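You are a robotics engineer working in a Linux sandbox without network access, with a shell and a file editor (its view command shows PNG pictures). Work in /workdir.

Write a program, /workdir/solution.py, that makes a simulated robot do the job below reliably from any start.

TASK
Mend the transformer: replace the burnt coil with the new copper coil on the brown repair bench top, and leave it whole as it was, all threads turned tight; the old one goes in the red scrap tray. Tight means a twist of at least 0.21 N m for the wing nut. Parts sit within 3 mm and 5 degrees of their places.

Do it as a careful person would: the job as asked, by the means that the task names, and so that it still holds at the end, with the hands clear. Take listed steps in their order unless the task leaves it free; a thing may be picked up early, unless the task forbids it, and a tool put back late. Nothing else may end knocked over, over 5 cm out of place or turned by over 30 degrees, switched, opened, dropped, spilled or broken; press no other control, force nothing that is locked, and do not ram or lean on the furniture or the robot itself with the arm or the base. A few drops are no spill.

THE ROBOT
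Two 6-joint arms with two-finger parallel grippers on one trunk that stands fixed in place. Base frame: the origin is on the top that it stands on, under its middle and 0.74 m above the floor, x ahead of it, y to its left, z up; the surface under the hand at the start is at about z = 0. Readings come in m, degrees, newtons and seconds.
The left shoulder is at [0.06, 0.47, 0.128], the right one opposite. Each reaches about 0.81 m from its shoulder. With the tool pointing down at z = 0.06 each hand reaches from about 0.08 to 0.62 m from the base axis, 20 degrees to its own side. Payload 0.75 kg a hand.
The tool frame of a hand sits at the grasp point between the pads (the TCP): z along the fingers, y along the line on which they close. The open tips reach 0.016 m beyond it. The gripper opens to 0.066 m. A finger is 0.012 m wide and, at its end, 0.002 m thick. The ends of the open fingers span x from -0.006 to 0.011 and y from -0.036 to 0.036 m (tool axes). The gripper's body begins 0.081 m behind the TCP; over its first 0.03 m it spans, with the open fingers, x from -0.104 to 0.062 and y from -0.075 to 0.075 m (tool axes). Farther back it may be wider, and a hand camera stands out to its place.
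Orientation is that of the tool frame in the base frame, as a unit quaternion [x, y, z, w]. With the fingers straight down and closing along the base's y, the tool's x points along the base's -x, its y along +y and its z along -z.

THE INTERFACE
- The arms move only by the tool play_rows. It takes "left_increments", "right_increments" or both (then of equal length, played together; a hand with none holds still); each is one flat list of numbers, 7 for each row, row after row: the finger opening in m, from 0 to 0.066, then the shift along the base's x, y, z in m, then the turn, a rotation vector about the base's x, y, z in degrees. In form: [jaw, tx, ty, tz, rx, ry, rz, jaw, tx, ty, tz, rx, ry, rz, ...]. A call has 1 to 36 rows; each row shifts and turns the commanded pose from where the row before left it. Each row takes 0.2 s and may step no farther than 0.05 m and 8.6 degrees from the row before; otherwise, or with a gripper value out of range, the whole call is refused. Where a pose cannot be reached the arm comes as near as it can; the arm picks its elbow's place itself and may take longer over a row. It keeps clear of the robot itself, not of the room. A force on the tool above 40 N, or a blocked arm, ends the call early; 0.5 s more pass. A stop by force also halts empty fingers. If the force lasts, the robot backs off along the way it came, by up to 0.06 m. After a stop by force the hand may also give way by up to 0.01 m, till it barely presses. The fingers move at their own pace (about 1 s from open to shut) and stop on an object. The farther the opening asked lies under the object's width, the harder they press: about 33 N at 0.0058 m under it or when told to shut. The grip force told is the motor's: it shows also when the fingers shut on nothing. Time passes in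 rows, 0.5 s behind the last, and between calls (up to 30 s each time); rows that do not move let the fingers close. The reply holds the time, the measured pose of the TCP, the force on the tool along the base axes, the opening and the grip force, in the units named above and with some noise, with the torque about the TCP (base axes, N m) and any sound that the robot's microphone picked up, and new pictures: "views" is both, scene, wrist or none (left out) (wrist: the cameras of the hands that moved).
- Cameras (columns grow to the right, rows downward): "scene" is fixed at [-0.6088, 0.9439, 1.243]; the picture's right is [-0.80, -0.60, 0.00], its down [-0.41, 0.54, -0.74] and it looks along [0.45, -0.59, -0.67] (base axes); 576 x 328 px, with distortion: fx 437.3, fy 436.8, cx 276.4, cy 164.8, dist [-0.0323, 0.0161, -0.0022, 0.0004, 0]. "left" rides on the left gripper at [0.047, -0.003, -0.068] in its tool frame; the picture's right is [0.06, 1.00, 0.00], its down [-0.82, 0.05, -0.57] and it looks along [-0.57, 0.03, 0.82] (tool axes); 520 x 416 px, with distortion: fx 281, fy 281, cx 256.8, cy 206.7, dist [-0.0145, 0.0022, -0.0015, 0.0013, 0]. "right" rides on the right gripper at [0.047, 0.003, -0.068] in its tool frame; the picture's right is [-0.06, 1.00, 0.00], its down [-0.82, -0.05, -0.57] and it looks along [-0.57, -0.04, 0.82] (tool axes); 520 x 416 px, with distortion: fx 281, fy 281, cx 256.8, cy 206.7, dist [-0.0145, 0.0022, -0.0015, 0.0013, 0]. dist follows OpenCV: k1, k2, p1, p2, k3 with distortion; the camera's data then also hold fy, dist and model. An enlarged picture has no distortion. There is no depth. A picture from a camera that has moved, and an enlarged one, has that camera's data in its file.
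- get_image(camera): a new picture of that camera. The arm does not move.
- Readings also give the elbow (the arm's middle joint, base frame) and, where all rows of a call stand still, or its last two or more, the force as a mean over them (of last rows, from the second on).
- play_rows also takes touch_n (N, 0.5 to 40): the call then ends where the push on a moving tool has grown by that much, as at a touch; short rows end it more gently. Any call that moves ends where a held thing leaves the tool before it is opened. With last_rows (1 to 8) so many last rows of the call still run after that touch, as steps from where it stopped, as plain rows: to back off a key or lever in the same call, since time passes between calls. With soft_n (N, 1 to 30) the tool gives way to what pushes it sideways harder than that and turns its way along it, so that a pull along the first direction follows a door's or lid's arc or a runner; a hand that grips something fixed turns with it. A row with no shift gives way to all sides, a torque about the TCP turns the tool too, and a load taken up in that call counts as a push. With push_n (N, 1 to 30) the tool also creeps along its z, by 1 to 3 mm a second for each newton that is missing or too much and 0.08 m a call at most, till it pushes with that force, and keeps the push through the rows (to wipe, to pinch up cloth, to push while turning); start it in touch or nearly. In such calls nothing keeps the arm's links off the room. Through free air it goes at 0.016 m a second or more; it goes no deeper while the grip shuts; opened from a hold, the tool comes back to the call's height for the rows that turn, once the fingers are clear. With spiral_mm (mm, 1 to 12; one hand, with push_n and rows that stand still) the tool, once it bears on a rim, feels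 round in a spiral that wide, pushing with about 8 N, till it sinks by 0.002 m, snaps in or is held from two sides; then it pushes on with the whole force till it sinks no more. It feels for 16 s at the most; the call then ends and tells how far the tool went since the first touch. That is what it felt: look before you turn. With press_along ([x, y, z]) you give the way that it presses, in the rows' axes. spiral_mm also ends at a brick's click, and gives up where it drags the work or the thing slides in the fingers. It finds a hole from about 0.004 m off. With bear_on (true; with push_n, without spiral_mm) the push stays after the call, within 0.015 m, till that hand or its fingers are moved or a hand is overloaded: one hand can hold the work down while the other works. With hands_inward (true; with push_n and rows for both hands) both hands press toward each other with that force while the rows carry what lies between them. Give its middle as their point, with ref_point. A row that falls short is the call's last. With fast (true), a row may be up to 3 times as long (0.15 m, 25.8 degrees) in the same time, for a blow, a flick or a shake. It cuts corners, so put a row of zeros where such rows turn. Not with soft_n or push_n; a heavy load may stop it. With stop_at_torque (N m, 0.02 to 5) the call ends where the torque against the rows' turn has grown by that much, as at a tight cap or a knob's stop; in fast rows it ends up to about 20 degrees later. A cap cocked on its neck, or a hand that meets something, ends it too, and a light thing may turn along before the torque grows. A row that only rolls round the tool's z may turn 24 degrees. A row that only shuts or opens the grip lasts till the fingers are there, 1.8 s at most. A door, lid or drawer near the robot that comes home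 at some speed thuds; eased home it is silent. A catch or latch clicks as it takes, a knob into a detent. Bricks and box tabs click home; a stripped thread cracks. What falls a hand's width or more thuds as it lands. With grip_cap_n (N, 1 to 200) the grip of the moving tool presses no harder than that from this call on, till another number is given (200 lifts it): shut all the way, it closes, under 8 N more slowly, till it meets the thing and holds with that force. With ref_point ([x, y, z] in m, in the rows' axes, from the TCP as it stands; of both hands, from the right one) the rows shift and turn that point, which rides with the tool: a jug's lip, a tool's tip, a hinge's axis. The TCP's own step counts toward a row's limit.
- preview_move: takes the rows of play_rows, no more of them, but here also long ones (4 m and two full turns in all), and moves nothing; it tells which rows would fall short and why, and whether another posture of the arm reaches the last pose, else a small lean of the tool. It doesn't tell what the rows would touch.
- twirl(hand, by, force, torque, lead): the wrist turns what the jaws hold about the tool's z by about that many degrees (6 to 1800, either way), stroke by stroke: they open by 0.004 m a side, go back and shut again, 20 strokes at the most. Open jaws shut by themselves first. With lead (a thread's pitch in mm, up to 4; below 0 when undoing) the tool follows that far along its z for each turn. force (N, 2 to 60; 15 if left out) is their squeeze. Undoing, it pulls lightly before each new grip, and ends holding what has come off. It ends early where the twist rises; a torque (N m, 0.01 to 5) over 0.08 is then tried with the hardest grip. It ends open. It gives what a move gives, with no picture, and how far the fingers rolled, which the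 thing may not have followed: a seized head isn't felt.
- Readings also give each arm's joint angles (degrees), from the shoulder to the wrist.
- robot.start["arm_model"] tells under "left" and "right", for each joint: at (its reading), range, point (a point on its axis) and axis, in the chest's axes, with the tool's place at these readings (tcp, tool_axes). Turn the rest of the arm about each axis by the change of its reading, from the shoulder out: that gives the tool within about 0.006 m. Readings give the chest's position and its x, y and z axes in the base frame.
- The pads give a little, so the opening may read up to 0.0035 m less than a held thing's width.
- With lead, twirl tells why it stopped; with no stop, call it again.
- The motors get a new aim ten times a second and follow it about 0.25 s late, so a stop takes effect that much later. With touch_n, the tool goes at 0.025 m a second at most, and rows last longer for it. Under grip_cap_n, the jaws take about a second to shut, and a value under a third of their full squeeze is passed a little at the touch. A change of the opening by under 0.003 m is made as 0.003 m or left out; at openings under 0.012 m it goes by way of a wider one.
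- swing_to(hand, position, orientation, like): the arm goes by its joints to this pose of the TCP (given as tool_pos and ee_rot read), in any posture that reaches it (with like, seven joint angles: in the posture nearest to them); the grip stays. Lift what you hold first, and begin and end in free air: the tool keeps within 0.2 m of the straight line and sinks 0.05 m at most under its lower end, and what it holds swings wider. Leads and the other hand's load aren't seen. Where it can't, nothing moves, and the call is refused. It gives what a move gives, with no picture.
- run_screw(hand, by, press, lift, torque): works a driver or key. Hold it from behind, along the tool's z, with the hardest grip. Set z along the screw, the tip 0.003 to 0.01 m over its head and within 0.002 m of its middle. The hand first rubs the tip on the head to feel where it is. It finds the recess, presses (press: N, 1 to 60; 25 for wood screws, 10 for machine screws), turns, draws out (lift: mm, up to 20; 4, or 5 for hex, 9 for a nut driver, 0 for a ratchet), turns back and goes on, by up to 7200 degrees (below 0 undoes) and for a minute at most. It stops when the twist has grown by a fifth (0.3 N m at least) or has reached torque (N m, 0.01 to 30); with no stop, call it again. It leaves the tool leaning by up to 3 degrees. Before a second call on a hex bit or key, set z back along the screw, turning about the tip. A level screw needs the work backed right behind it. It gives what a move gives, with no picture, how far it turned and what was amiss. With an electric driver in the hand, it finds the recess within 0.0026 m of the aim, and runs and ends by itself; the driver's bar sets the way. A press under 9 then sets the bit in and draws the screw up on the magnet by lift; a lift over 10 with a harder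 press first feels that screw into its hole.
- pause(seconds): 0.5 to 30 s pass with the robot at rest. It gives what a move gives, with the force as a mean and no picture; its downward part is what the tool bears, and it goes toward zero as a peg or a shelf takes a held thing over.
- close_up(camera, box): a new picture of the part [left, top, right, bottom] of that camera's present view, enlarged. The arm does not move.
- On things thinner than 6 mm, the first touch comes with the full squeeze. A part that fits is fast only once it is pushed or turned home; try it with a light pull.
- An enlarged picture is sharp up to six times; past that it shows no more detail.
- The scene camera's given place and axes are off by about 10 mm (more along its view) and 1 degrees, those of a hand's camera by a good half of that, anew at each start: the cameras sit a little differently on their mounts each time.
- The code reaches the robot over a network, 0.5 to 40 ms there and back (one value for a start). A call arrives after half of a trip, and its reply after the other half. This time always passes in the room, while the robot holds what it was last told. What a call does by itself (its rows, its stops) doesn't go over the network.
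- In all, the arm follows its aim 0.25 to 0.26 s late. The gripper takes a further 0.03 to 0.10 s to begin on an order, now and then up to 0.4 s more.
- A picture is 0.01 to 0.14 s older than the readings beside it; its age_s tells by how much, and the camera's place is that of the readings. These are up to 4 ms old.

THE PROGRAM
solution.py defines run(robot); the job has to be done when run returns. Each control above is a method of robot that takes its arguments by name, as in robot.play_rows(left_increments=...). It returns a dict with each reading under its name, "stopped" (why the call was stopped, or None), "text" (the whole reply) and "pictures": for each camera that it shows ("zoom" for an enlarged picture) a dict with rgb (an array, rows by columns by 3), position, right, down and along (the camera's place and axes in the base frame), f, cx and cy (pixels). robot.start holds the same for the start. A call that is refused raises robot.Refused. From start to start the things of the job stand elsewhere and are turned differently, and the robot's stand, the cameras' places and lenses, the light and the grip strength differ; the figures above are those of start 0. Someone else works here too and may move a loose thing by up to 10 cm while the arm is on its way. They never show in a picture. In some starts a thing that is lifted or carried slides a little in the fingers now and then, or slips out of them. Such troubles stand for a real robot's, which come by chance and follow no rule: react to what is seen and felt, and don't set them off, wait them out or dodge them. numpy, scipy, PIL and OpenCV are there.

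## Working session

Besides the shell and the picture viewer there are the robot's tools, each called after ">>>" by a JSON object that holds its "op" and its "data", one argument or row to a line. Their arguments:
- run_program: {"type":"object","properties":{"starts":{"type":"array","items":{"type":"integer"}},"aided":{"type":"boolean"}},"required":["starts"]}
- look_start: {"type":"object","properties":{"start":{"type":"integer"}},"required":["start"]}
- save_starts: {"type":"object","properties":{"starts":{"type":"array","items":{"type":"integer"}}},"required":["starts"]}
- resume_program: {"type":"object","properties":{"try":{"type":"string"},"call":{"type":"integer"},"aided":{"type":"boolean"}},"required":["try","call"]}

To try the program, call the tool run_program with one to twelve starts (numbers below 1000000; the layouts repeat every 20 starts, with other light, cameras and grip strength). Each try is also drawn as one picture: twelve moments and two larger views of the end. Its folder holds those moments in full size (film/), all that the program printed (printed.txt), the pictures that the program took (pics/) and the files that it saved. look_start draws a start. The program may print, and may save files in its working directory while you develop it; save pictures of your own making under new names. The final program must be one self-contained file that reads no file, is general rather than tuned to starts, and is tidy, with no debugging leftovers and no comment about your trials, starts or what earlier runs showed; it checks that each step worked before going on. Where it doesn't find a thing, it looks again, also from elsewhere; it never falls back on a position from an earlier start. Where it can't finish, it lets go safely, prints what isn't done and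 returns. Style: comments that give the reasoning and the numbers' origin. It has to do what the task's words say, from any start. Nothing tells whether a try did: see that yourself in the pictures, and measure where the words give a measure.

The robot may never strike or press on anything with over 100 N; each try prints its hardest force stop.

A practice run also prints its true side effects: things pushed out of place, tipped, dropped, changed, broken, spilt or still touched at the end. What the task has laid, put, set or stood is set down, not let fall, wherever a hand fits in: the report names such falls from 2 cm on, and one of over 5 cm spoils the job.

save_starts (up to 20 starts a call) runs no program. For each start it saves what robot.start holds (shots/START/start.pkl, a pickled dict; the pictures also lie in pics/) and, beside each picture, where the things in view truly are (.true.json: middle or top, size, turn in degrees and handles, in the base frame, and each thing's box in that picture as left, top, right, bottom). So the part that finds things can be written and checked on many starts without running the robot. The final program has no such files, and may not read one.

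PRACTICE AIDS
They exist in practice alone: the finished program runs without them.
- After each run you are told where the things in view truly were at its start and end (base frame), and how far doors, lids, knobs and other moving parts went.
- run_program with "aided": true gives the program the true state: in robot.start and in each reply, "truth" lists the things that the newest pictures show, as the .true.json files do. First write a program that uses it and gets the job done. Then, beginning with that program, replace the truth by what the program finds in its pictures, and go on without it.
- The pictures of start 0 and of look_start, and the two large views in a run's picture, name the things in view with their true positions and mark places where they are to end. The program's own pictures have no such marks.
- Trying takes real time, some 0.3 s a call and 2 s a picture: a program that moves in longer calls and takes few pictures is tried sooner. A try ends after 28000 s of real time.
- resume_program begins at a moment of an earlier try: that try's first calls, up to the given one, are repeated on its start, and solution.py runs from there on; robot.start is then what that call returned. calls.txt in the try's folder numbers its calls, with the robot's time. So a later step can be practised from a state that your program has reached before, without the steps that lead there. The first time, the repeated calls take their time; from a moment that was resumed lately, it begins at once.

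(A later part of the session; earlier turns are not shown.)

```bash
cd /workdir; cat dev/p2_vision.py dev/p3_parts.py dev/p3z_bench.py
```

```text
# ---------------------------------------------------------------- shapes

class Shape:
    """A rigid thing as convex solids (they hide what lies behind) and points on its edges."""

    def __init__(self):
        self.solids = []
        self.edges = np.zeros((0, 14))

    def line(self, a, b, n1, n2, smooth=False, spacing=0.5 * MM):
        a, b = np.asarray(a, float), np.asarray(b, float)
        length = np.linalg.norm(b - a)
        n = max(1, int(round(length / spacing)))
        at = a + np.outer((np.arange(n) + 0.5) / n, b - a)
        rest = np.r_[(b - a) / length, n1, n2, smooth, length / n]
        self.edges = np.vstack([self.edges, np.hstack([at, np.tile(rest, (n, 1))])])
        return self

    def prism(self, outline, z0, z1, T=np.eye(4), smooth=False, edges='tbs', taper=1.0):
        """A convex outline (counter-clockwise, mm) drawn out from z0 to z1 (mm)."""
        low = np.c_[outline, np.full(len(outline), z0)] * MM
        high = np.c_[np.asarray(outline) * taper, np.full(len(outline), z1)] * MM
        sides = np.cross(np.roll(low, -1, 0) - low, high - low)
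        sides /= np.linalg.norm(sides, axis=1)[:, None]
        up = np.array([0.0, 0.0, 1.0])
        part = Shape()
        for k in range(len(low)):
            nxt = (k + 1) % len(low)
            if 't' in edges:
                part.line(high[k], high[nxt], up, sides[k])
            if 'b' in edges:
                part.line(low[k], low[nxt], -up, sides[k])
            if 's' in edges:
                part.line(low[k], high[k], sides[k - 1], sides[k], smooth)
        normals = np.vstack([sides, up, -up])
        part.solids.append(np.c_[normals, np.sum(normals * np.vstack([low, high[0], low[0]]), 1)])
        return self.add(part, T)

    def box(self, x, y, z, **options):
        return self.prism([(x[0], y[0]), (x[1], y[0]), (x[1], y[1]), (x[0], y[1])], *z, **options)

    def round(self, radius, z0, z1, **options):
        a = np.arange(24) * np.pi / 12
        return self.prism(radius * np.c_[np.cos(a), np.sin(a)], z0, z1, smooth=True, **options)

    def hull(self, points):
        planes = np.unique(ConvexHull(points).equations.round(7), axis=0)
        self.solids.append(planes * [1, 1, 1, -1])
        return self

    def add(self, other, T=np.eye(4), edges=True):
        R = T[:3, :3]
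        for planes in other.solids:
            normals = planes[:, :3] @ R.T
            self.solids.append(np.c_[normals, planes[:, 3] + normals @ T[:3, 3]])
        if edges:
            e = other.edges
            self.edges = np.vstack([self.edges, np.hstack(
                [apply(T, e[:, :3]), e[:, 3:6] @ R.T, e[:, 6:9] @ R.T, e[:, 9:12] @ R.T, e[:, 12:]])])
        return self

    def only(self, chosen):
        """The same solids with some of the edges."""
        s = Shape().add(self)
        s.edges = s.edges[chosen]
        return s

    def hides(self, eye, P, grow=-0.15 * MM):
        """Which of the points P lie behind one of the solids, seen from eye."""
        hidden = np.zeros(len(P), bool)
        for planes in self.solids:
            outside = planes[:, :3] @ eye - planes[:, 3] - grow
            rate = (P - eye) @ planes[:, :3].T
            t = -outside / np.where(np.abs(rate) < 1e-12, 1e-12, rate)
            enter = np.where(rate < 0, t, 0).max(1)
            leave = np.where(rate >= 0, t, 1).min(1)
            hidden |= np.maximum(enter, 0) < np.minimum(leave, 1)
        return hidden


# ---------------------------------------------------------------- pictures

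def recent(method):
    """A property that is kept for the last few views only: such images take some megabytes each."""
    return property(lru_cache(5)(method))


class View:
    """A picture without distortion, and the pose T of its camera."""

    def __init__(self, picture):
        self.f, self.c = picture['f'], np.array([picture['cx'], picture['cy']])
        rgb = np.ascontiguousarray(picture['rgb'], np.uint8)
        if picture.get('dist') is not None:
            K = np.array([[self.f, 0, self.c[0]], [0, picture.get('fy', self.f), self.c[1]], [0, 0, 1]])
            square = np.array([[self.f, 0, self.c[0]], [0, self.f, self.c[1]], [0, 0, 1]])
            maps = cv2.initUndistortRectifyMap(K, np.array(picture['dist'], float), None, square,
                                               rgb.shape[1::-1], cv2.CV_32FC1)
            rgb = cv2.remap(rgb, *maps, cv2.INTER_CUBIC, borderMode=cv2.BORDER_REPLICATE)
        self.rgb = rgb
        self.size = np.array(rgb.shape[1::-1])
        axes = np.array([picture['right'], picture['down'], picture['along']], float).T
        self.T = pose(picture['position'], Rot.from_matrix(axes).as_matrix())
        self.cover = Shape()
        self.brown = 0.21, 0.1

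    def project(self, P):
        C = (np.asarray(P, float) - self.T[:3, 3]) @ self.T[:3, :3]
        return self.f * C[..., :2] / np.maximum(C[..., 2:], 1e-3) + self.c

    def inside(self, uv, margin=3):
        return np.all((uv > margin) & (uv < self.size - 1 - margin), -1)

    def on_level(self, uv, z):
        """Where the rays through these pixels meet the level z."""
        uv = np.asarray(uv, float)
        rays = np.concatenate([(uv - self.c) / self.f, np.ones(uv.shape[:-1] + (1,))], -1) @ self.T[:3, :3].T
        return self.T[:3, 3] + rays * ((z - self.T[2, 3]) / np.minimum(rays[..., 2:], -1e-3))

    def sample(self, image, P):
        """The values of an image of this view's size at the points P; zero outside it."""
        uv = self.project(P)
        inside = self.inside(uv, 0) & ((P - self.T[:3, 3]) @ self.T[:3, 2] > 0.02)
        pixel = np.where(inside[..., None], np.round(uv), 0).astype(int)
        return (image[pixel[..., 1], pixel[..., 0]].T * inside.T).T

    @recent
    def vivid(self):
        """The picture for finding edges. Olive steel on brown wood differs in hue alone, so hue counts double."""
        smooth = cv2.GaussianBlur(self.rgb.astype(np.float32), (0, 0), 0.7)
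        return np.maximum(2 * smooth - smooth.mean(2, keepdims=True), 0)

    @recent
    def colour(self):
        """Log ratios of red to green and of green to blue, which shade hardly alters, and log brightness."""
        r, g, b = np.log(cv2.GaussianBlur(self.rgb.astype(np.float32), (0, 0), 1.4) + 2).transpose(2, 0, 1)
        return np.dstack([r - g, g - b, g])

    @cached_property
    def regions(self):
        """Masks of the pixels that the hand leaves free, and of those that look at the robot's stand."""
        coarse = self.size // 4
        P = self.on_level(np.stack(np.meshgrid(*[4 * np.arange(n) + 1.5 for n in coarse]), -1).reshape(-1, 2), 0.0)
        free = ~self.cover.hides(self.T[:3, 3], P, grow=2 * MM)
        stand = free & (np.abs(P[:, 0] - 0.1) < 0.27) & (np.abs(P[:, 1]) < 0.5)
        return [cv2.resize(np.uint8(mask.reshape(coarse[::-1])), tuple(self.size), interpolation=cv2.INTER_NEAREST) > 0
                for mask in (free, stand)]

    @cached_property
    def wood(self):
        """The colour of the bench in this picture."""
        redness, doubt = self.brown
        samples = self.colour[self.regions[1] & (np.abs(self.colour[..., 0] - redness) < doubt)]
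        return np.median(samples, 0) if len(samples) > 2000 else np.array([redness, 0.27, 4.9])

    @cached_property
    def bare(self):
        """The pixels that show bare bench."""
        free, stand = self.regions
        off = self.colour - self.wood
        like = (np.abs(off[..., 0]) < 0.05) & (np.abs(off[..., 1]) < 0.12) & (np.abs(off[..., 2] + 0.1) < 0.5)
        labels = ndimage.label(ndimage.binary_opening(free & (cv2.medianBlur(np.uint8(like), 5) > 0), iterations=2))[0]
        return (labels > 0) & (np.bincount(labels[stand], minlength=labels.max() + 1)[labels] > 1000)

    def tint(self, P):
        """How the colour at the points P differs from the bench's."""
        return np.median(self.sample(self.colour - self.wood, P), 0)

    def cluttered(self, P):
        """Which of the points P show something else than the bench or the hand, and which show the bench."""
        return self.sample(self.regions[0] & ~self.bare, P), self.sample(self.bare, P)

    def edge_cost(self, P, D, cut):
        """How far (0 to 1, at cut pixels) edge points P that run along D lie from the picture's edges."""
        uv, normal = self.normals(P, D)
        bins = np.round(np.arctan2(normal[..., 1], normal[..., 0]) * 12 / np.pi).astype(int) % 12
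        pixel = np.clip(np.round(uv), 0, self.size - 1).astype(int)
        d = np.minimum(self.distance_maps[bins, pixel[..., 1], pixel[..., 0]] / (4 * cut), 1)
        return np.where(self.inside(uv, 0), d, 0.8)

    @recent
    def distance_maps(self):
        """For each of 12 directions, the distance (quarter pixels) to the nearest edge that runs that way."""
        image = np.log(cv2.GaussianBlur(self.vivid, (0, 0), 0.7) + 25)
        gx, gy = cv2.Sobel(image, -1, 1, 0) / 8, cv2.Sobel(image, -1, 0, 1) / 8
        pick = np.argmax(gx ** 2 + gy ** 2, 2)[..., None]
        gx, gy = (np.take_along_axis(g, pick, 2)[..., 0] for g in (gx, gy))
        edge = cv2.Canny((gx * 4000).astype(np.int16), (gy * 4000).astype(np.int16),
                         0.012 * 4000, 0.03 * 4000, L2gradient=True) > 0
        angle = np.arctan2(gy, gx)
        others = (np.uint8(~edge | (np.abs(wrap(angle - k * np.pi / 12, np.pi)) > 14 * DEG)) for k in range(12))
        return np.array([np.uint8(4 * np.minimum(cv2.distanceTransform(other, cv2.DIST_L2, 3), 63) + 0.5) for other in others])

    def outline(self, shape, T, most=500, whole=False):
        """Points on the edges of the shape at T that this view shows, evenly spread."""
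        e = shape.edges
        eye = apply(inv(T), self.T[:3, 3])
        ray = eye - e[:, :3]
        ray /= np.linalg.norm(ray, axis=1)[:, None]
        face1, face2 = np.sum(ray * e[:, 6:9], 1) > 0, np.sum(ray * e[:, 9:12], 1) > 0
        e = e[np.where(e[:, 12] > 0, face1 != face2, face1 | face2)]
        P = apply(T, e[:, :3])
        uv = self.project(P)
        keep = (whole | self.inside(uv)) & ((P - self.T[:3, 3]) @ self.T[:3, 2] > 0.02)
        pixels = np.linalg.norm(self.project(P + e[:, 3:6] @ T[:3, :3].T * e[:, 13:]) - uv, axis=1) * keep
        step = max(2.5, pixels.sum() / (2 * most))
        e = e[np.diff(np.floor(np.r_[0, np.cumsum(pixels)] / step)) > 0]
        e = e[~shape.hides(eye, e[:, :3])]
        if not whole:
            e = e[~self.cover.hides(self.T[:3, 3], apply(T, e[:, :3]), grow=0.3 * MM)]
        return e[:, :3], e[:, 3:6]

    def normals(self, P, D):
        uv = self.project(P)
        along = self.project(P + 0.1 * MM * D) - uv
        along /= np.linalg.norm(along, axis=-1, keepdims=True) + 1e-12
        return uv, np.stack([-along[..., 1], along[..., 0]], -1)

    def steps_across(self, uv, normal, reach):
        """The strongest colour steps across each edge point: offsets (pixels) and merits (0 to 1)."""
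        s = np.arange(-reach - 2, reach + 3, dtype=np.float32)
        along = np.c_[normal[:, 1], -normal[:, 0]]
        profile = 0
        for t in (-1.5, 0, 1.5):
            at = ((uv + t * along)[:, None] + s[None, :, None] * normal[:, None]).astype(np.float32)
            profile = profile + cv2.remap(self.vivid, at[..., 0], at[..., 1], cv2.INTER_LINEAR,
                                          borderMode=cv2.BORDER_REPLICATE) / 3
        slope = np.linalg.norm(profile[:, 2:] - profile[:, :-2], axis=2) / 2
        left, mid, right = slope[:, :-2], slope[:, 1:-1], slope[:, 2:]
        contrast = mid / (profile[:, 2:-2].mean(2) + 40)
        merit = np.where((mid > left) & (mid >= right), contrast ** 2 / (contrast ** 2 + 0.05 ** 2), 0)
        offset = s[2:-2] + 0.5 * (left - right) / np.minimum(left - 2 * mid + right, -1e-6)
        top = np.argsort(-merit, 1)[:, :4]
        merit = np.take_along_axis(merit, top, 1)
        return np.where(merit > 0, np.take_along_axis(offset, top, 1), 0), merit


class Fit:
    """The pose of a shape that best lays its edges on those of some views.

    The pose is the guess, shifted and turned about the pivot; spread gives the doubt about
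    these six numbers (base axes), as standard deviations or as a covariance.
    """

    def __init__(self, shape, views, guess, spread, pivot=None):
        self.shape, self.views, self.guess = shape, views, guess
        self.pivot = guess[:3, 3] if pivot is None else np.asarray(pivot, float)
        spread = np.asarray(spread, float)
        self.prior = np.diag(spread ** 2) if spread.ndim == 1 else spread
        self.weight = np.linalg.inv(self.prior)
        self.x = np.zeros(6)
        self.cov, self.match, self.count = self.prior, 0.0, 0

    def at(self, x):
        R = rot(x[3:])
        return pose(self.pivot + x[:3] - R @ self.pivot, R) @ self.guess

    @property
    def T(self):
        return self.at(self.x)

    def search(self, number=1500, keep=3):
        """A swarm of poses, drawn from the doubt and bred toward the picture's edges."""
        rng = np.random.default_rng(0)
        root = np.linalg.cholesky(self.prior)
        sets = []
        for view in self.views:
            P, D = view.outline(self.shape, self.guess, most=220 // len(self.views))
            if len(P) > 5:
                P, D = apply(self.guess, P), D @ self.guess[:3, :3].T
                sets.append((view, P - self.pivot, D))
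        if not sets:
            return self

        def cost(X, cut):
            R = Rot.from_rotvec(X[:, 3:]).as_matrix().transpose(0, 2, 1)
            total = [view.edge_cost(P @ R + (self.pivot + X[:, None, :3]), D @ R, cut) for view, P, D in sets]
            return np.hstack(total).mean(1) + 0.002 * np.sum(X @ self.weight * X, 1)

        X = np.vstack([np.zeros(6), rng.normal(size=(number, 6)) @ root.T])
        view, P, D = sets[0]
        blur = np.median(np.linalg.norm(view.project(P.mean(0) @ Rot.from_rotvec(X[:, 3:]).as_matrix().transpose(0, 2, 1)
                                                     + self.pivot + X[:, :3]) - view.project(P.mean(0) + self.pivot), axis=1))
        cut = max(0.35 * blur, 5.0)
        for _ in range(7):
            best = X[np.argsort(cost(X, cut))[:30]]
            mix = best[rng.integers(30, size=(3, number // 3))]
            X = np.vstack([best, mix[0] + 0.5 * (mix[1] - mix[2]) * rng.uniform(0.2, 1.2, (number // 3, 1))
                           + 0.04 * rng.normal(size=(number // 3, 6)) @ root.T])
            cut = max(0.7 * cut, 3.0)
        results = []
        for x in X[np.argsort(cost(X, 3.0))[:keep * 8:8]]:
            self.x = x
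            self.refine()
            results.append((self.match - 0.002 * self.x @ self.weight @ self.x, len(results),
                            self.x, self.cov, self.match, self.count))
        self.x, self.cov, self.match, self.count = max(results)[2:]
        return self

    def refine(self, widths=(3.0, 1.5, 0.9)):
        """Gauss-Newton on the edge offsets; each point leans to the steps near it."""
        for width in widths:
            rows, offsets, merits = [], [], []
            T = self.T
            for view in self.views:
                P, D = view.outline(self.shape, T)
                if len(P) == 0:
                    continue
                P = apply(T, P)
                uv, normal = view.normals(P, D @ T[:3, :3].T)
                offset, merit = view.steps_across(uv, normal, int(3 * width + 1))
                depth = (P - view.T[:3, 3]) @ view.T[:3, 2]
                g = np.c_[normal * view.f, -np.sum(normal * (uv - view.c), 1)] / depth[:, None] @ view.T[:3, :3].T
                rows.append(np.c_[g, np.cross(P - self.pivot - self.x[:3], g)])
                offsets.append(offset)
                merits.append(merit)
            if not rows:
                self.match, self.count = 0.0, 0
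                return self
            A, offset, merit = np.vstack(rows), np.vstack(offsets), np.vstack(merits)
            # Neighbouring points err alike, so all together count as some 60 at the most.
            worth = min(0.3, 60 / len(A)) / max(0.6, 0.6 * width) ** 2
            dx = np.zeros(6)
            for _ in range(8):
                like = merit * np.exp(-0.5 * ((offset - (A @ dx)[:, None]) / width) ** 2)
                share = like / (like.sum(1, keepdims=True) + 0.15)
                H = worth * (A.T * share.sum(1)) @ A + self.weight
                dx = np.linalg.solve(H, worth * A.T @ np.sum(share * offset, 1) - self.weight @ self.x)
            self.x = np.r_[self.x[:3] + dx[:3], rotvec(rot(dx[3:]) @ rot(self.x[3:]))]
            self.cov, self.count = np.linalg.inv(H), len(A)
            self.match = float(np.mean(np.max(
                merit * np.exp(-0.5 * ((offset - (A @ dx)[:, None]) / 1.2) ** 2), 1)))
        return self


def evidence(shape, views, T, hidden=0.0):
    """How well the views show a shape's edges just where T has them."""
    fit = Fit(shape, views, T, np.full(6, 1e-5)).refine((1.0,))
    return fit.match if fit.count >= 8 else hidden


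def hunt(shape, view, rest=np.eye(4), keep=4, around=None):
    """The likeliest poses of a shape that lies as rest has it, turned any way, in a circle (middle, radius)."""
    corners = apply(rest, shape.edges[:, :3])
    middle, reach = (corners.min(0) + corners.max(0)) / 2, np.ptp(corners[:, :2], axis=0).max() / 2
    # Steps of 4 pixels or 2 mm, along the bench and at the shape's ends as it turns.
    pixel = (view.T[2, 3] - middle[2]) / view.f
    step = max(4 * pixel, 2 * MM)
    # Farther out than the camera is high, things look too small and too slanted.
    centre, radius = around or (view.on_level(view.size * [0.5, 0.4], 0.0), 0.75 * view.T[2, 3])
    line = np.arange(-radius, radius, step)
    spots = np.stack(np.meshgrid(line, line, 0.0), -1).reshape(-1, 3)
    spots = spots[np.hypot(*spots.T[:2]) < radius] + [*centre[:2], 0]
    spots = spots[view.cluttered(spots + [0, 0, middle[2]])[0]]
    # Within one patch the camera sees much the same edges of it.
    patch = np.unique(np.round(spots / (20 * step)), axis=0, return_inverse=True)[1].ravel()
    found = []
    for yaw in np.linspace(0, np.pi, 2 + int(np.pi * reach / step / 1.5), endpoint=False):
        turned = pose(R=rz(yaw)) @ pose([-middle[0], -middle[1], 0]) @ rest
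        for k in np.unique(patch):
            here = spots[patch == k]
            P, D = view.outline(shape, shifted(turned, here.mean(0)), most=50, whole=True)
            if len(P) > 12:
                cost = view.edge_cost(apply(turned, P) + here[:, None], D @ turned[:3, :3].T, 1.25 * step / pixel).mean(1)
                found.append((cost.min(), shifted(turned, here[cost.argmin()])))
    best, inner = [], apply(inv(rest), middle)
    for _, T in sorted(found, key=lambda pair: pair[0]):
        if len(best) < keep and all(np.linalg.norm(apply(T, inner) - apply(S, inner)) > reach / 2
                                    or abs(wrap(yaw_of(T @ inv(S)), np.pi)) > 25 * DEG for S in best):
            best.append(T)
    return best


# ---------------------------------------------------------------- the parts (mm)

def at(x, y=0.0, z=0.0, turn=0.0):
    return pose(np.array([x, y, z]) * MM, rz(turn))


HALF_TURN = at(0, turn=np.pi)
TIPS, PAD = 16 * MM, 3.8 * MM
CORNERS = (1, 1), (-1, 1), (-1, -1), (1, -1)
STUD_X, STUD_TOP, SLEEVE_TOP = 86, 114, 92
COIL_Z, LEG_TOP, BAR_Z, CHANNEL_Z, NUT_Z, THREAD_TOP = 26, 80, 80, 88, 99, 105


def rounded(x, y, radius):
    """The outline of a rectangle with these half sides and round corners."""
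    return [(a * (x - radius) + radius * np.cos(t), b * (y - radius) + radius * np.sin(t))
            for k, (a, b) in enumerate(CORNERS) for t in (k + np.arange(5) / 4) * np.pi / 2]


def coil_shape():
    s = Shape().box((-23, 23), (-26, 26), (0, 2.5)).box((-23, 23), (-26, 26), (49.5, 52))
    s.prism(rounded(21.8, 24.8, 7.5), 2.5, 49.5, smooth=True, edges='s')
    for z, normal in ((0, -UP), (52, UP)):
        bore = [np.array([a * 11.5, b * 14.5, z]) * MM for a, b in CORNERS]
        for k in range(4):
            s.line(bore[k - 1], bore[k], normal, normal)
    for a, b in CORNERS:
        s.box((-2.5, 2.5), (-0.5, 0.5), (52, 59), T=at(13 * a, 23 * b), edges='ts')
    return s


def nut_shape():
    s = Shape().round(6.58, 0, 7.1)
    wing = [(5, 1.2), (11, 3.5), (16.3, 8.5), (16.4, 14), (14, 17), (10, 16), (5.5, 7.5)]
    for turn in (-np.pi / 2, np.pi / 2):
        s.prism(np.array(wing) * 1.012, -1.5, 1.5, T=pose(R=rz(turn) @ rot([np.pi / 2, 0, 0])))
    return s


def channel_shape():
    s = Shape().box((-100, 100), (-17.5, 17.5), (8, 11), edges='ts')
    for y in ((15, 17.5), (-17.5, -15)):
        s.box((-100, 100), y, (0, 8), edges='bs')
    return s


def stud_shape():
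    s = Shape().round(5, 4.5, SLEEVE_TOP).round(3, SLEEVE_TOP, STUD_TOP - 1.5, edges='s')
    return s.round(3, STUD_TOP - 1.5, STUD_TOP, taper=2 / 3, edges='ts')


def leg_shape():
    return Shape().box((-11, 11), (-14, 14), (COIL_Z, LEG_TOP), edges='ts')


def core_shape():
    s = Shape().box((-100, 100), (-42, 42), (0, 4.5)).box((-77, 77), (-14.5, 14.5), (4.5, COIL_Z), edges='')
    for y in ((14.5, 24.5), (-24.5, -14.5)):
        s.box((-80, 80), y, (4.5, COIL_Z))
    for end in (-1, 1):
        s.add(STUD, at(end * STUD_X))
    return s


def finger_shape(width):
    s = Shape()
    near, far, outer = (8.82, -0.1, 16), (-1.14, -0.16, 16), (8.82, 1.46, 16)
    for side in (-1, 1):
        def place(points):
            return (np.array(points, float) * MM + [0, width / 2, 0]) * [1, side, 1]
        for a, b in ((near, far), (outer, (14.32, 14.01, -12)), (far, (-19.97, 5.15, -35))):
            s.line(*place([a, b]), (1, 0, 0), (0, 0, -1))
        s.hull(place([near, far, outer, (-1.14, 1.46, 16)]
                     + [(x, y, -45) for x in (-23.7, 20.8) for y in (6.2, 28.8)]))
        s.hull(place([(x, y, z) for x in (-20, 22) for y in (8, 70) for z in (-50, -24)]))
    return s


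def grid(step, *ranges):
    """Points at most a step apart all over a box, which may be flat."""
    lines = [np.linspace(low, high, 1 + int(np.ceil((high - low) / step))) for low, high in ranges]
    return np.stack(np.meshgrid(*lines), -1).reshape(-1, 3)


@lru_cache(16)
def hand_points(width, step=24):
    """Points on the outside of a hand, in its tool frame: fingers, rail, camera, bracket and wrist."""
    half = width / 2 / MM
    fingers = [(x, side * (half + y), 16 - 61 * s) for s in np.linspace(0, 1, 2 + 60 // step)
               for x in (-1 - 23 * s, 9 + 12 * s) for y in (6 * s, 1 + 28 * s) for side in (-1, 1)]
    # What can meet small things is the underside; for tall ones the corners above it will do.
    below = [((-32, 32), (-75, 75), (-50, -50)), ((32, 62), (-18, 18), (-58, -58)),
             ((62, 62), (-18, 18), (-100, -58)), ((-104, -32), (-24, 24), (-81, -81))]
    above = [((-32, 32), (-75, 75), (-130, -90)), ((-104, -104), (-24, 24), (-130, -130)), ((-35, 35), (-35, 35), (-200, -200))]
    return np.vstack([fingers] + [grid(step, *box) for box in below] + [grid(75, *box) for box in above]) * MM


COIL, NUT, CHANNEL, STUD, LEG = coil_shape(), nut_shape(), channel_shape(), stud_shape(), leg_shape()
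PINS, END_FOR_END = COIL.only(COIL.edges[:, 2] > 53 * MM), pose(UP * 52 * MM, rot([np.pi, 0, 0]))
STUD_END = Shape().round(2, -0.1, 0, edges='t')
BAR = Shape().box((-80, 80), (-14, 14), (0, 16))
CORE = core_shape()
TRAY = Shape().prism(rounded(75, 60, 9), 0, 30, smooth=True).prism(rounded(72, 57, 6), 4, 30, edges='t')
FLANGE = np.array([(x, y, 52) for x in (-18, -6, 0, 6, 18) for y in (-22, 0, 22) if (abs(x) > 12) == (y == 0)]) * MM


# ---------------------------------------------------------------- room on the bench

class Bench:
    """What stands on the bench: columns of 1 cm cubes that no picture has shown to be empty."""

    STEP, CORNER = 0.01, np.array([-0.35, -0.55, 0.0])
    cubes = CORNER + STEP * np.stack(np.indices((90, 110, 28)), -1)

    def __init__(self):
        self.votes = np.zeros(self.cubes.shape[:3], np.int16)
        self.room = None

    def carve(self, view):
        """A cube is empty if the bench shows through it; 3 pixels allow for the camera's error."""
        self.votes += view.sample(cv2.erode(np.uint8(view.bare), np.ones((7, 7))), self.cubes)
        self.room = None

    def forget(self, T, size):
        """Take a thing off the map whose shape and place are known better."""
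        near = np.all(np.abs(apply(inv(T), self.cubes[:, :, 0])[..., :2]) < size[:2] / 2 + 0.02, -1)
        self.votes[near], self.room = 9, None

    def block(self, P, height):
        for i, j, _ in np.round((P - self.CORNER) / self.STEP).astype(int):
            self.votes[i:i + 1, j:j + 1, :int(height / self.STEP)] = 0
        self.room = None

    def clearance(self, P):
        if self.room is None:
            solid = np.cumprod(self.votes == 0, 2) > 0
            # Shaded floor can pass for bench in one picture, so it takes two to vouch for a place.
            solid[..., 0] |= self.votes[..., 0] < 2
            solid = np.pad(solid, ((0, 0), (0, 0), (0, 25)))
            # The robot's mast leans back from the origin over bench that looks bare.
            x, y, _ = self.cubes[:, :, 0].transpose(2, 0, 1)
            solid[(np.abs(x + 0.07) < 0.075) & (np.abs(y) < 0.025)] = True
            self.room = (ndimage.distance_transform_edt(~solid) - 0.5 * ndimage.distance_transform_edt(solid)) * self.STEP
        return ndimage.map_coordinates(self.room, ((P - self.CORNER) / self.STEP).T, order=1, mode='nearest').T
```

```bash
cd /workdir; cat dev/p4_cell.py; cat dev/devhead.py; cat dev/exp_job.py; cat dev/exp_drop.py
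```

```text
# ---------------------------------------------------------------- calibration

class Hand(Arm):
    """An arm whose true pose is kept known through its camera."""

    SPREAD = np.r_[np.array([1.0, 0.8, 0.8, 2.5, 1.5, 2.5]) * DEG, [5 * MM] * 3, [0.6 * DEG] * 3,
                   np.array([0.5, 0.5, 0.8]) * MM, [0.2 * DEG] * 3]

    REACH = 0.592

    def __init__(self, cell, side, first):
        super().__init__(cell, side)
        self.sign = np.sign(self.shoulder[1])
        self.own = slice(first, first + 18)
        picture = cell.robot.start['pictures'][side]
        self.lens = picture['f'], np.array([picture['cx'], picture['cy']]), np.array(picture['rgb'].shape[1::-1])
        self.mount = inv(self.T) @ View(picture).T
        self.seen_from = self.T
        self.held, self.brown = None, None

    def fading(self, T):
        d = gap(self.seen_from, T)
        return np.exp(-np.linalg.norm(d[:3]) / 0.15 - np.linalg.norm(d[3:]) / (120 * DEG))

    def tool(self, state=None):
        e = (self.cell.state if state is None else state)[self.own]
        return moved(self.fk(self.q + e[:6]), e[12:] * self.fading(self.T))

    def eye(self, state=None):
        """The camera in the tool's frame."""
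        return moved(self.mount, (self.cell.state if state is None else state)[self.own][6:12])

    def reading_for(self, T):
        e = self.cell.state[self.own]
        azimuth, _, twist = self.polar(T)
        was = self.polar(self.T)
        q = self.q + e[:6]
        q[0] += wrap(azimuth - was[0]) * np.sign(self.axes[0, 2])
        q[5] += (twist - was[2]) * np.sign(self.axes[5, 2])
        return self.fk(self.ik(moved(T, -e[12:] * self.fading(T)), q) - e[:6])

    def aim(self, poses, **options):
        stopped = super().aim(poses, **options)
        if stopped and self.held:
            # What slips out is missed half a second late: two or three rows back.
            here = np.argmin([np.abs(gap(T, self.T) * [1, 1, 1, 0.1, 0.1, 0.1]).max() for T in poses])
            self.check_grip(gap(poses[here], poses[max(here - 2, 0)])[:3])
        return stopped

    def check_grip(self, back=0.0):
        if self.width < self.jaw + 2 * MM or self.squeeze < 8:
            note(self.cell, 'GRIP', self.width, self.squeeze)  #dev
            part = self.held
            part.T = shifted(self.tool() @ part.in_hand, back)
            self.hold(None)
            self.jaw = OPEN
            raise Missing(part)

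    def reaches(self, poses):
        """Whether the arm can go through these poses, within its limits and clear of the robot."""
        route = [self.command] + [self.reading_for(T) for T in poses]
        rows = np.concatenate([np.r_[self.jaw, gap(a, b) / ROW_UNITS] for a, b in zip(route, route[1:])])
        return 'every row is in reach' in self.cell.call('preview_move', **{self.side + '_increments': rows.tolist()})['text']

    def can_work_at(self, T):
        """Whether the arm can get to T, with 12 mm to spare toward its own shoulder and 4 mm downward."""
        inward = (self.shoulder - T[:3, 3]) * [1, 1, 0] / self.polar(T)[1]
        return self.reaches(self.route(shifted(T, 12 * MM * inward - 4 * MM * UP), 0.22, True)[1:] + [T])

    def move(self, *stations, **options):
        return self.go(*[self.reading_for(T) for T in stations], **options)

    def place(self, T, step=0.012, **options):
        """Bring the tool to T exactly. Returns why it was stopped, if it was."""
        d = gap(self.tool(), T)
        far = np.linalg.norm(d[:3]) > 4 * MM or np.linalg.norm(d[3:]) > 2 * DEG
        return (far and self.move(T, step=step)) or self.settle(self.reading_for(T), **options)

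    def route(self, T, height, round_about=False):
        """Up to the given height, round the shoulder on an arc that keeps off the mast, and down to T."""
        start = self.tool()
        (a0, r0, t0), (a1, r1, t1) = self.polar(start), self.polar(T)
        z0, z1 = max(start[2, 3], height), max(T[2, 3], height)
        # High up, the wrist has some 20 degrees of lean left; more is taken up on the way down.
        leans = [rotvec(inv(down(0, heading_of(S))) @ S) for S in (start, T)]
        l0, l1 = (lean / max(1, np.linalg.norm(lean) / (20 * DEG)) for lean in leans)

        def station(s, radius, least):
            azimuth = a0 + s * wrap(a1 - a0)
            p = [*(self.shoulder[:2] + radius * np.array([np.cos(azimuth), np.sin(azimuth)])), z0 + s * (z1 - z0)]
            S = down(p, azimuth + t0 + s * (t1 - t0)) @ pose(R=rot(l0 + s * (l1 - l0)))
            while self.stretch(S) > self.REACH and S[2, 3] > least + 5 * MM:
                S = shifted(S, -5 * MM * UP)
            return S

        arc = (0.24, 0.3) if round_about or abs(wrap(a1 - a0)) > 15 * DEG else (0.0, 1.0)
        n = int(max(abs(t1 - t0) / (30 * DEG), abs(wrap(a1 - a0)) / (10 * DEG))) + 1
        low = min(start[2, 3], T[2, 3])
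        stations = ([station(0, r0, start[2, 3])] + [station(s, np.clip(r0 + s * (r1 - r0), *arc), low) for s in np.arange(n + 1) / n]
                    + [station(1, r1, T[2, 3]), T])
        keep = [start]
        for S in stations:
            if np.abs(gap(keep[-1], S)).max() > 2 * MM or S is T:
                keep.append(S)
        return keep

    def grip(self, width, **options):
        return self.rows([np.r_[width, np.zeros(6)]] * 2, **options)

    def look(self, point=None, times=2.0, whole=True):
        """New pictures: the whole view and, if a point is given, the part around it, enlarged."""
        self.cell.age(self)
        views = []
        if whole:
            views.append(View(self.cell.call('get_image', camera=self.side)['pictures'][self.side]))
        if point is not None:
            f, centre, size = self.lens
            C = apply(inv(self.tool() @ self.eye()), point)
            half = size / times / 2
            middle = np.clip(f * C[:2] / max(C[2], 0.01) + centre, half, size - half)
            box = [float(x) for x in np.r_[middle - half, middle + half]]
            views.append(View(self.cell.call('close_up', camera=self.side, box=box)['pictures']['zoom']))
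        return self.posed(views)

    def inspect(self, part, T):
        """Pictures of a part at T. Of a long one, the far end tells where it lies along its length."""
        if part.shape is TRAY:
            return self.look()
        if not part.long:
            return self.look(apply(T, part.centre), 3.0 if part.shape is NUT else 1.5)
        ends = apply(T, [[end * (part.size[0] / 2 - 0.008), 0, part.size[2]] for end in (-1, 1)])
        return self.look(min(ends, key=lambda end: end @ self.tool()[:3, 0]), 4.0)

    def posed(self, views, load=True):
        cover = Shape().add(finger_shape(self.width), self.tool(), edges=False)
        if load and self.held is not None:
            cover.add(self.held.shape, self.tool() @ self.held.in_hand, edges=False)
        for view in views:
            view.T, view.cover, view.brown = self.tool() @ self.eye(), cover, self.brown or view.brown
        return views

    def learn_mount(self, views):
        fingers = finger_shape(self.width)
        fingers.solids = []
        for view in views:
            view.T, view.cover = self.eye(), Shape()
        fit = self.cell.learn(fingers, views, lambda state: inv(self.eye(state)), np.zeros(3), 0.6)
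        self.posed(views)
        return fit

    def learn_pose(self, views, without=None, least=0.45):
        cell = self.cell
        shape = cell.assembly(without)
        if without is not None:
            shape.add(without.shape, without.fitted, edges=without.shape is CHANNEL and not without.moved)
        fit = cell.learn(shape, views,
                         lambda state: inv(self.tool(state) @ self.eye(state)) @ cell.core(state),
                         self.tool()[:3, 3], least)
        self.posed(views)
        return fit

    def learn_load(self, views):
        """Fit the held part in the hand: it can slide and swivel only in the plane of the pads."""
        part = self.held
        self.posed(views, load=False)
        tool, tips = self.tool(), np.array([0, 0, 0.012])
        across = max(*part.in_hand[:3, :2].T, *-part.in_hand[:3, :2].T, key=lambda axis: axis[1])
        guess = pose(tips, rot(np.cross(across, [0, 1, 0]))) @ pose(-tips) @ part.in_hand
        guess[1, 3] = 0
        # A nut, held by its wing tips alone, can also twist about its own axis.
        axes = block_diag(tool[:3, :3], tool[:3, :3] @ np.c_[np.cross([0, 1, 0], guess[:3, 2]), [0, 1, 0], guess[:3, 2]])
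        fits = []
        for wide in (1, 3):
            spread = wide * np.r_[np.array([3.0, 0.4, 2.5]) * MM, np.array([0.4, 4.0, part.twists]) * DEG]
            fits.append(part.fit(views, tool @ guess, axes * spread ** 2 @ axes.T, apply(tool, tips)))
            if fits[-1].match >= part.least + 0.1:
                break
        fit = max(fits, key=lambda f: f.match)
        fit.good = fit.match >= part.least - 0.05
        if fit.good:
            part.in_hand = inv(tool) @ fit.T
        self.posed(views)
        return fit

    def hold(self, part):
        self.held, self.weight = part, part.weight if part else 0.0


class Part:
    play = 1 * MM
    moved = False

    def __init__(self, name, shape, seat, size, opening=0, tips=0, entry=0, weight=0.0):
        self.name, self.shape, self.seat, self.weight = name, shape, seat, weight
        self.size = np.array(size) * MM
        self.opening, self.tips, self.entry = opening * MM, tips * MM, entry * MM
        self.least, self.twists = (0.35, 8.0) if shape is NUT else (0.45, 0.6)
        self.long = shape in (BAR, CHANNEL)
        self.fitted = seat
        self.T = None
        self.in_hand = None
        self.missed = []

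    def fit(self, views, guess, spread, pivot=None, **swarm):
        """Lay the part on the views. A long one's sides match anywhere along it, so an end has to match too."""
        fit = Fit(self.shape, views, guess, spread, pivot).search(**swarm)
        if self.long and fit.match >= self.least:
            ends = self.shape.only(np.abs(self.shape.edges[:, 3]) < 0.5)
            slid = max((fit.T @ at(x) for x in range(-90, 91)), key=lambda T: evidence(ends, views[:1], T))
            if np.linalg.norm(gap(slid, fit.T)[:3]) > 3 * MM:
                other = Fit(self.shape, views, slid, spread, pivot).search(**swarm)
                fit = max(fit, other, key=lambda f: 3 * f.match + evidence(ends, views, f.T))
            fit.match *= evidence(ends, views, fit.T) > 0.25
        return fit

    def grip(self, lean=0.0):
        """The tool's pose in the part's frame."""
        return down([0, 0, self.tips], 0) @ pose(R=rot([0, -lean, 0])) @ pose([-PAD * (self.shape is not NUT), 0, -TIPS])

    def working_grips(self):
        """The grips with which the part can be fitted, and what each costs."""
        for lean in np.arange(-20, 21, 5) * DEG if self.shape is COIL else [0.0]:
            for turn in (np.eye(4), HALF_TURN):
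                yield turn @ self.grip(lean), (lean / (12 * DEG)) ** 2

    def makeshift_grips(self):
        """Grips from all round, good enough to bring the part to a better place or nearer to upright."""
        waist, beyond, turns, most = {COIL: (26, 3, [0, 90], 180), NUT: (11.3, 4, [-20, -10, 0, 10, 20], 180),
                                      BAR: (8, 3, [0], 30), CHANNEL: (6.5, 3, [0], 30)}[self.shape]
        for turn in turns + [turn + 180 for turn in turns]:
            for lean in np.arange(-most, most + 1, 5) * DEG:
                yield (down(UP * waist * MM, turn * DEG) @ pose(R=rot([0, lean, 0])) @ pose([-PAD, 0, beyond * MM - TIPS]),
                       (np.sin(2 * turn * DEG) / 0.7) ** 2)

    @property
    def centre(self):
        return UP * self.size[2] / 2

    @property
    def corners(self):
        return np.array([(x, y, z) for x, y in CORNERS for z in (0, 2)]) * self.size / 2

    def lying(self, turn):
        """The part turned by this rotation vector, its middle over the origin and its lowest point at zero."""
        R = rot(turn)
        return pose([*-(R @ self.centre)[:2], -(self.shape.edges[:, :3] @ R[2]).min()], R)

    def rests(self):
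        """The ways in which the part can lie on a level top, upright first."""
        turns = {COIL: [(0, 90), (0, -90), (90, 0), (-90, 0), (180, 0)], NUT: [(0, 90), (0, -90)],
                 BAR: [(90, 0)], CHANNEL: [(180, 0)], TRAY: []}[self.shape]
        return [self.lying(np.radians([*turn, 0])) for turn in [(0, 0)] + turns]

    def landing(self, grip):
        """The most upright way to set the part down from this grip: its pose as it touches, and once it rests.

        The hand can lean 42 degrees before its camera meets the bench, and 22 more are made
        up by the part, which falls back on its base from well beyond that.
        """
        axis = grip[:3, 1] * [1, 1, 0] / np.hypot(*grip[:2, 1])
        lean = np.arctan2(np.cross(UP, grip[:3, 2]) @ axis, -grip[2, 2])
        rest = np.sign(lean) * np.ceil((abs(lean) - 64 * DEG) / (np.pi / 2)) * np.pi / 2
        return self.lying(axis * np.clip(rest, lean - 42 * DEG, lean + 42 * DEG)), self.lying(axis * rest)

    def footprint(self, margin=0.0):
        """Points some 2 cm apart all over the part's underside, widened by the margin."""
        return grid(0.02, *[(-half, half) for half in self.size[:2] / 2 + margin], (0, 0))


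class Cell:
    def __init__(self, robot):
        self.robot = robot
        self.hands = Hand(self, 'left', 0), Hand(self, 'right', 18)
        self.state = np.zeros(42)
        self.doubt = np.diag(np.r_[Hand.SPREAD, Hand.SPREAD, np.ones(6)] ** 2)
        self.core_guess = None
        self.bench = Bench()
        self.nuts = [Part(name + ' wing nut', NUT, at(x, 0, NUT_Z, np.pi / 2), (13, 33, 17), 44, 4.5, STUD_TOP, 0.1)
                     for name, x in (('right', STUD_X), ('left', -STUD_X))]
        self.channel = Part('clamp channel', CHANNEL, at(0, 0, CHANNEL_Z), (200, 35, 11), 50, 3.5, STUD_TOP - 8, 1.5)
        self.bar = Part('laminated bar', BAR, at(0, 0, BAR_Z), (160, 28, 16), 40, 5, SLEEVE_TOP, 3.0)
        *self.coils, self.new = (Part('coil', COIL, at(x, 0, COIL_Z), (46, 52, 52), 66, 36, LEG_TOP, 1.5) for x in (-55, 0, 55, 0))
        self.new.name, self.new.fitted, self.burnt = 'new coil', None, None
        self.tray = Part('scrap tray', TRAY, None, (150, 120, 30))
        self.parts = [*self.nuts, self.channel, self.bar, *self.coils, self.new, self.tray]

    def call(self, name, **arguments):
        reply = getattr(self.robot, name)(**arguments)
        if 'left_tool_pos' in reply:
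            for hand in self.hands:
                hand.read(reply)
            self.clock = reply['clock']
        return reply

    def core(self, state=None):
        return moved(self.core_guess, (self.state if state is None else state)[36:])

    def reset_core(self, T):
        """Start afresh from a sighting of the transformer at T, which may be some centimetres off."""
        self.core_guess, self.state[36:] = level(T), 0
        self.doubt[36:], self.doubt[:, 36:] = 0, 0
        self.doubt[36:, 36:] = np.diag(np.r_[25 * MM, 25 * MM, 1 * MM, 0.15 * DEG, 0.15 * DEG, 4 * DEG] ** 2)

    def assembly(self, without=None):
        s = Shape().add(CORE)
        if self.bar.fitted is None:
            for x in (-55, 0, 55):
                s.add(LEG, at(x))
        for part in self.parts:
            if part.fitted is not None and part is not without:
                s.add(part.shape, part.fitted, edges=part.shape is not NUT and not part.moved)
        return s

    def age(self, hand):
        keep = np.ones(42)
        rest = slice(hand.own.start + 12, hand.own.stop)
        keep[rest] = 0.95 * hand.fading(hand.T)
        fresh = np.zeros(42)
        fresh[rest] = (1 - keep[rest] ** 2) * Hand.SPREAD[12:] ** 2
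        fresh[[36, 37, 41]] = (0.15 * MM) ** 2, (0.15 * MM) ** 2, (0.05 * DEG) ** 2
        self.state = self.state * keep
        self.doubt = self.doubt * np.outer(keep, keep) + np.diag(fresh)
        hand.seen_from = hand.T

    def learn(self, shape, views, in_camera, pivot, least):
        """Fit a shape whose pose in the camera's frame follows from the state, and update that."""
        camera = views[0].T
        guess = camera @ in_camera(self.state)

        def offset(state):
            D = camera @ in_camera(state) @ inv(guess)
            return np.r_[apply(D, pivot) - pivot, rotvec(D)]

        def slopes(state):
            x = offset(state)
            return x, np.array([offset(state + 1e-5 * e) - x for e in np.eye(42)]).T / 1e-5

        x, G = slopes(self.state)
        spread = 2 * G @ self.doubt @ G.T + np.diag(np.r_[[0.7 * MM] * 3, [0.3 * DEG] * 3] ** 2)
        fit = Fit(shape, views[:1], guess, spread, pivot).search()
        if len(views) > 1:
            fit.views = views
            fit.refine()
        fit.good = fit.match >= least and fit.count >= 40
        if fit.good:
            total = np.linalg.inv(fit.cov)
            floor = np.linalg.inv(np.eye(6) + (total - fit.weight) @ np.diag(np.r_[[0.05 * MM] * 3, [0.04 * DEG] * 3] ** 2))
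            H, b = floor @ (total - fit.weight), floor @ total @ fit.x
            before, weight = self.state, np.linalg.inv(self.doubt)
            for k in range(3):
                if k:
                    x, G = slopes(self.state)
                self.doubt = np.linalg.inv(weight + G.T @ H @ G)
                self.state = self.state + self.doubt @ (G.T @ (b - H @ x) - weight @ (self.state - before))
        return fit


import sys,pickle,os,io,time,gzip; sys.path.insert(0,'/workdir/dev')
from logwrap import Logged
np.set_printoptions(precision=2,suppress=True,linewidth=200)
def draw(view,items,k=1):
    im=cv2.resize(view.rgb[:,:,::-1],None,fx=k,fy=k,interpolation=cv2.INTER_CUBIC)
    for i,(shape,T) in enumerate(items):
        P,D=view.outline(shape,T,most=300)
        for u in view.project(apply(T,P)): cv2.circle(im,tuple(np.round(((u+0.5)*k-0.5)*16).astype(int)),10,[(255,0,0),(0,255,0),(255,0,255),(0,255,255)][i%4],-1,cv2.LINE_AA,4)
    return im
def mmdeg(x): return np.r_[x[:3]/MM,x[3:]/DEG]
def snap(c,name,point,times=6):
    v=c.sv; half=v.size/times/2; m=np.clip(v.project(point),half,v.size-half)
    r=c.call('close_up',camera='scene',box=[float(x) for x in np.r_[m-half,m+half]]); cv2.imwrite(name+'.jpg',r['pictures']['zoom']['rgb'][:,:,::-1])
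def truth(c,name):
    r=c.call('get_image',camera='scene')
    return [(t['centre'],t['yaw'],t['tilt']) for t in r['truth'] if t['name']==name]
class _P(pickle.Pickler):
    def persistent_id(s,o):
        if isinstance(o,Logged): return 'robot'
        if isinstance(o,(Shape,type)) or type(o).__name__=='function':
            for k,v in globals().items():
                if v is o and not k.startswith('_') and (isinstance(o,Shape) or getattr(o,'__module__',None)==Cell.__module__): return k
class _U(pickle.Unpickler):
    def persistent_load(s,k): return s.robot if k=='robot' else globals()[k]
def checkpoint(c,name):
    c.ncalls=c.robot.base+len(c.robot.log)-1
    room,c.bench.room=c.bench.room,None
    with gzip.open('ck_%s.pkl'%name,'wb') as f: _P(f).dump(c)
    c.bench.room=room
    note(c,'== checkpoint',name,'call',c.ncalls)
def restore(robot,path):
    u=_U(gzip.open(path,'rb')); u.robot=robot; c=u.load(); robot.base=c.ncalls; return c
def note(c,*a):
    with open('notes.txt','a') as f: print('[%d %.0f]'%(c.robot.base+len(c.robot.log)-1,c.clock),*a,file=f)
def keep(c,name,views,items,hand=None):
    n=c.robot.base+len(c.robot.log)-1
    items=[(s if any(s is x for x in (COIL,NUT,CHANNEL,BAR,TRAY)) else (c.bar.fitted is None,[(p.shape,p.fitted) for p in c.parts if p.fitted is not None]),T) for s,T in items]
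    if hand is not None and hand.held is not None: items=items+[(hand.held.shape,hand.tool()@hand.held.in_hand)]
    with open('v%04d_%s.pkl'%(n,name),'wb') as f: _P(f).dump(([(cv2.imencode('.jpg',v.rgb,[cv2.IMWRITE_JPEG_QUALITY,93,cv2.IMWRITE_JPEG_SAMPLING_FACTOR,cv2.IMWRITE_JPEG_SAMPLING_FACTOR_444])[1],v.f,v.c,v.T,v.cover.solids[:4],v.brown) for v in views],items, hand and (hand.tool(),hand.width)))

RESUME=None
STOP=None
def run(robot):
    import traceback
    robot=Logged(robot)
    if RESUME: c=restore(robot,RESUME)
    else:
        c=Job(robot); c.sv=View(robot.start['pictures']['scene']); c.step=0; c.clock=0
    try:
        for k,step in enumerate(c.steps()):
            if k<c.step: continue
            c.persist(*step[1:]); c.step+=1; checkpoint(c,'%02d'%k)
            if k==STOP: break
        print('done',c.step)
    except Exception as e:
        print('step',c.step,repr(e)); note(c,traceback.format_exc())
    finally:
        robot.save()

def truths(c,hand,name):
    out=[]
    for cam in ('scene',hand.side):
        r=c.call('get_image',camera=cam)
        out+=[(np.round(np.array(t['centre'])*1000).tolist(),t.get('yaw'),t.get('tilt')) for t in r.get('truth',[]) if t['name']==name and np.hypot(*(np.array(t['centre'][:2])-hand.T[:2,3]))<0.2]
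    return out
def run(robot):
    import traceback
    robot=Logged(robot)
    c=Job(robot); c.sv=View(robot.start['pictures']['scene']); c.step=0; c.clock=0
    rng=np.random.default_rng(int(abs(robot.start['left_tool_pos'][0])*1e4))
    try:
        c.persist(c.begin); c.persist(c.survey); checkpoint(c,'01')
        for part,name,n in ((c.new,'copper coil',3),(c.nuts[0],'wing nut',3)):
            if part.shape is NUT: c.persist(c.lay_aside,part); checkpoint(c,'02')
            for k in range(n):
                state=[False]
                def dropstep():
                    hand=c.fetch(part,c.core()@part.seat)
                    if state[0]: note(c,'RECOVERED'); return
                    spot=c.parking(hand,part,inv(part.in_hand))[0][1]
                    a=rng.uniform(0,6.3); t=rng.uniform(*((10,30) if part.shape is COIL else (25,35)))*DEG
                    c.carry(hand,spot@pose([rng.normal()*0.02,rng.normal()*0.02,0.12],rot([t*np.cos(a),t*np.sin(a),0])))
                    state[0]=True; hand.grip(part.opening); c.call('pause',seconds=1.0)
                    note(c,'DROP',name,mmdeg(gap(np.eye(4),hand.tool()@part.in_hand))[:3],)
                    hand.check_grip()
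                try: c.persist(dropstep)
                except Failed as e: note(c,'FAILED',e); break
            if c.holder(part): c.persist(c.lay_aside,part)
        print('done')
    except Exception as e:
        print('step',c.step,repr(e)); note(c,traceback.format_exc())
    finally:
        robot.save()
```

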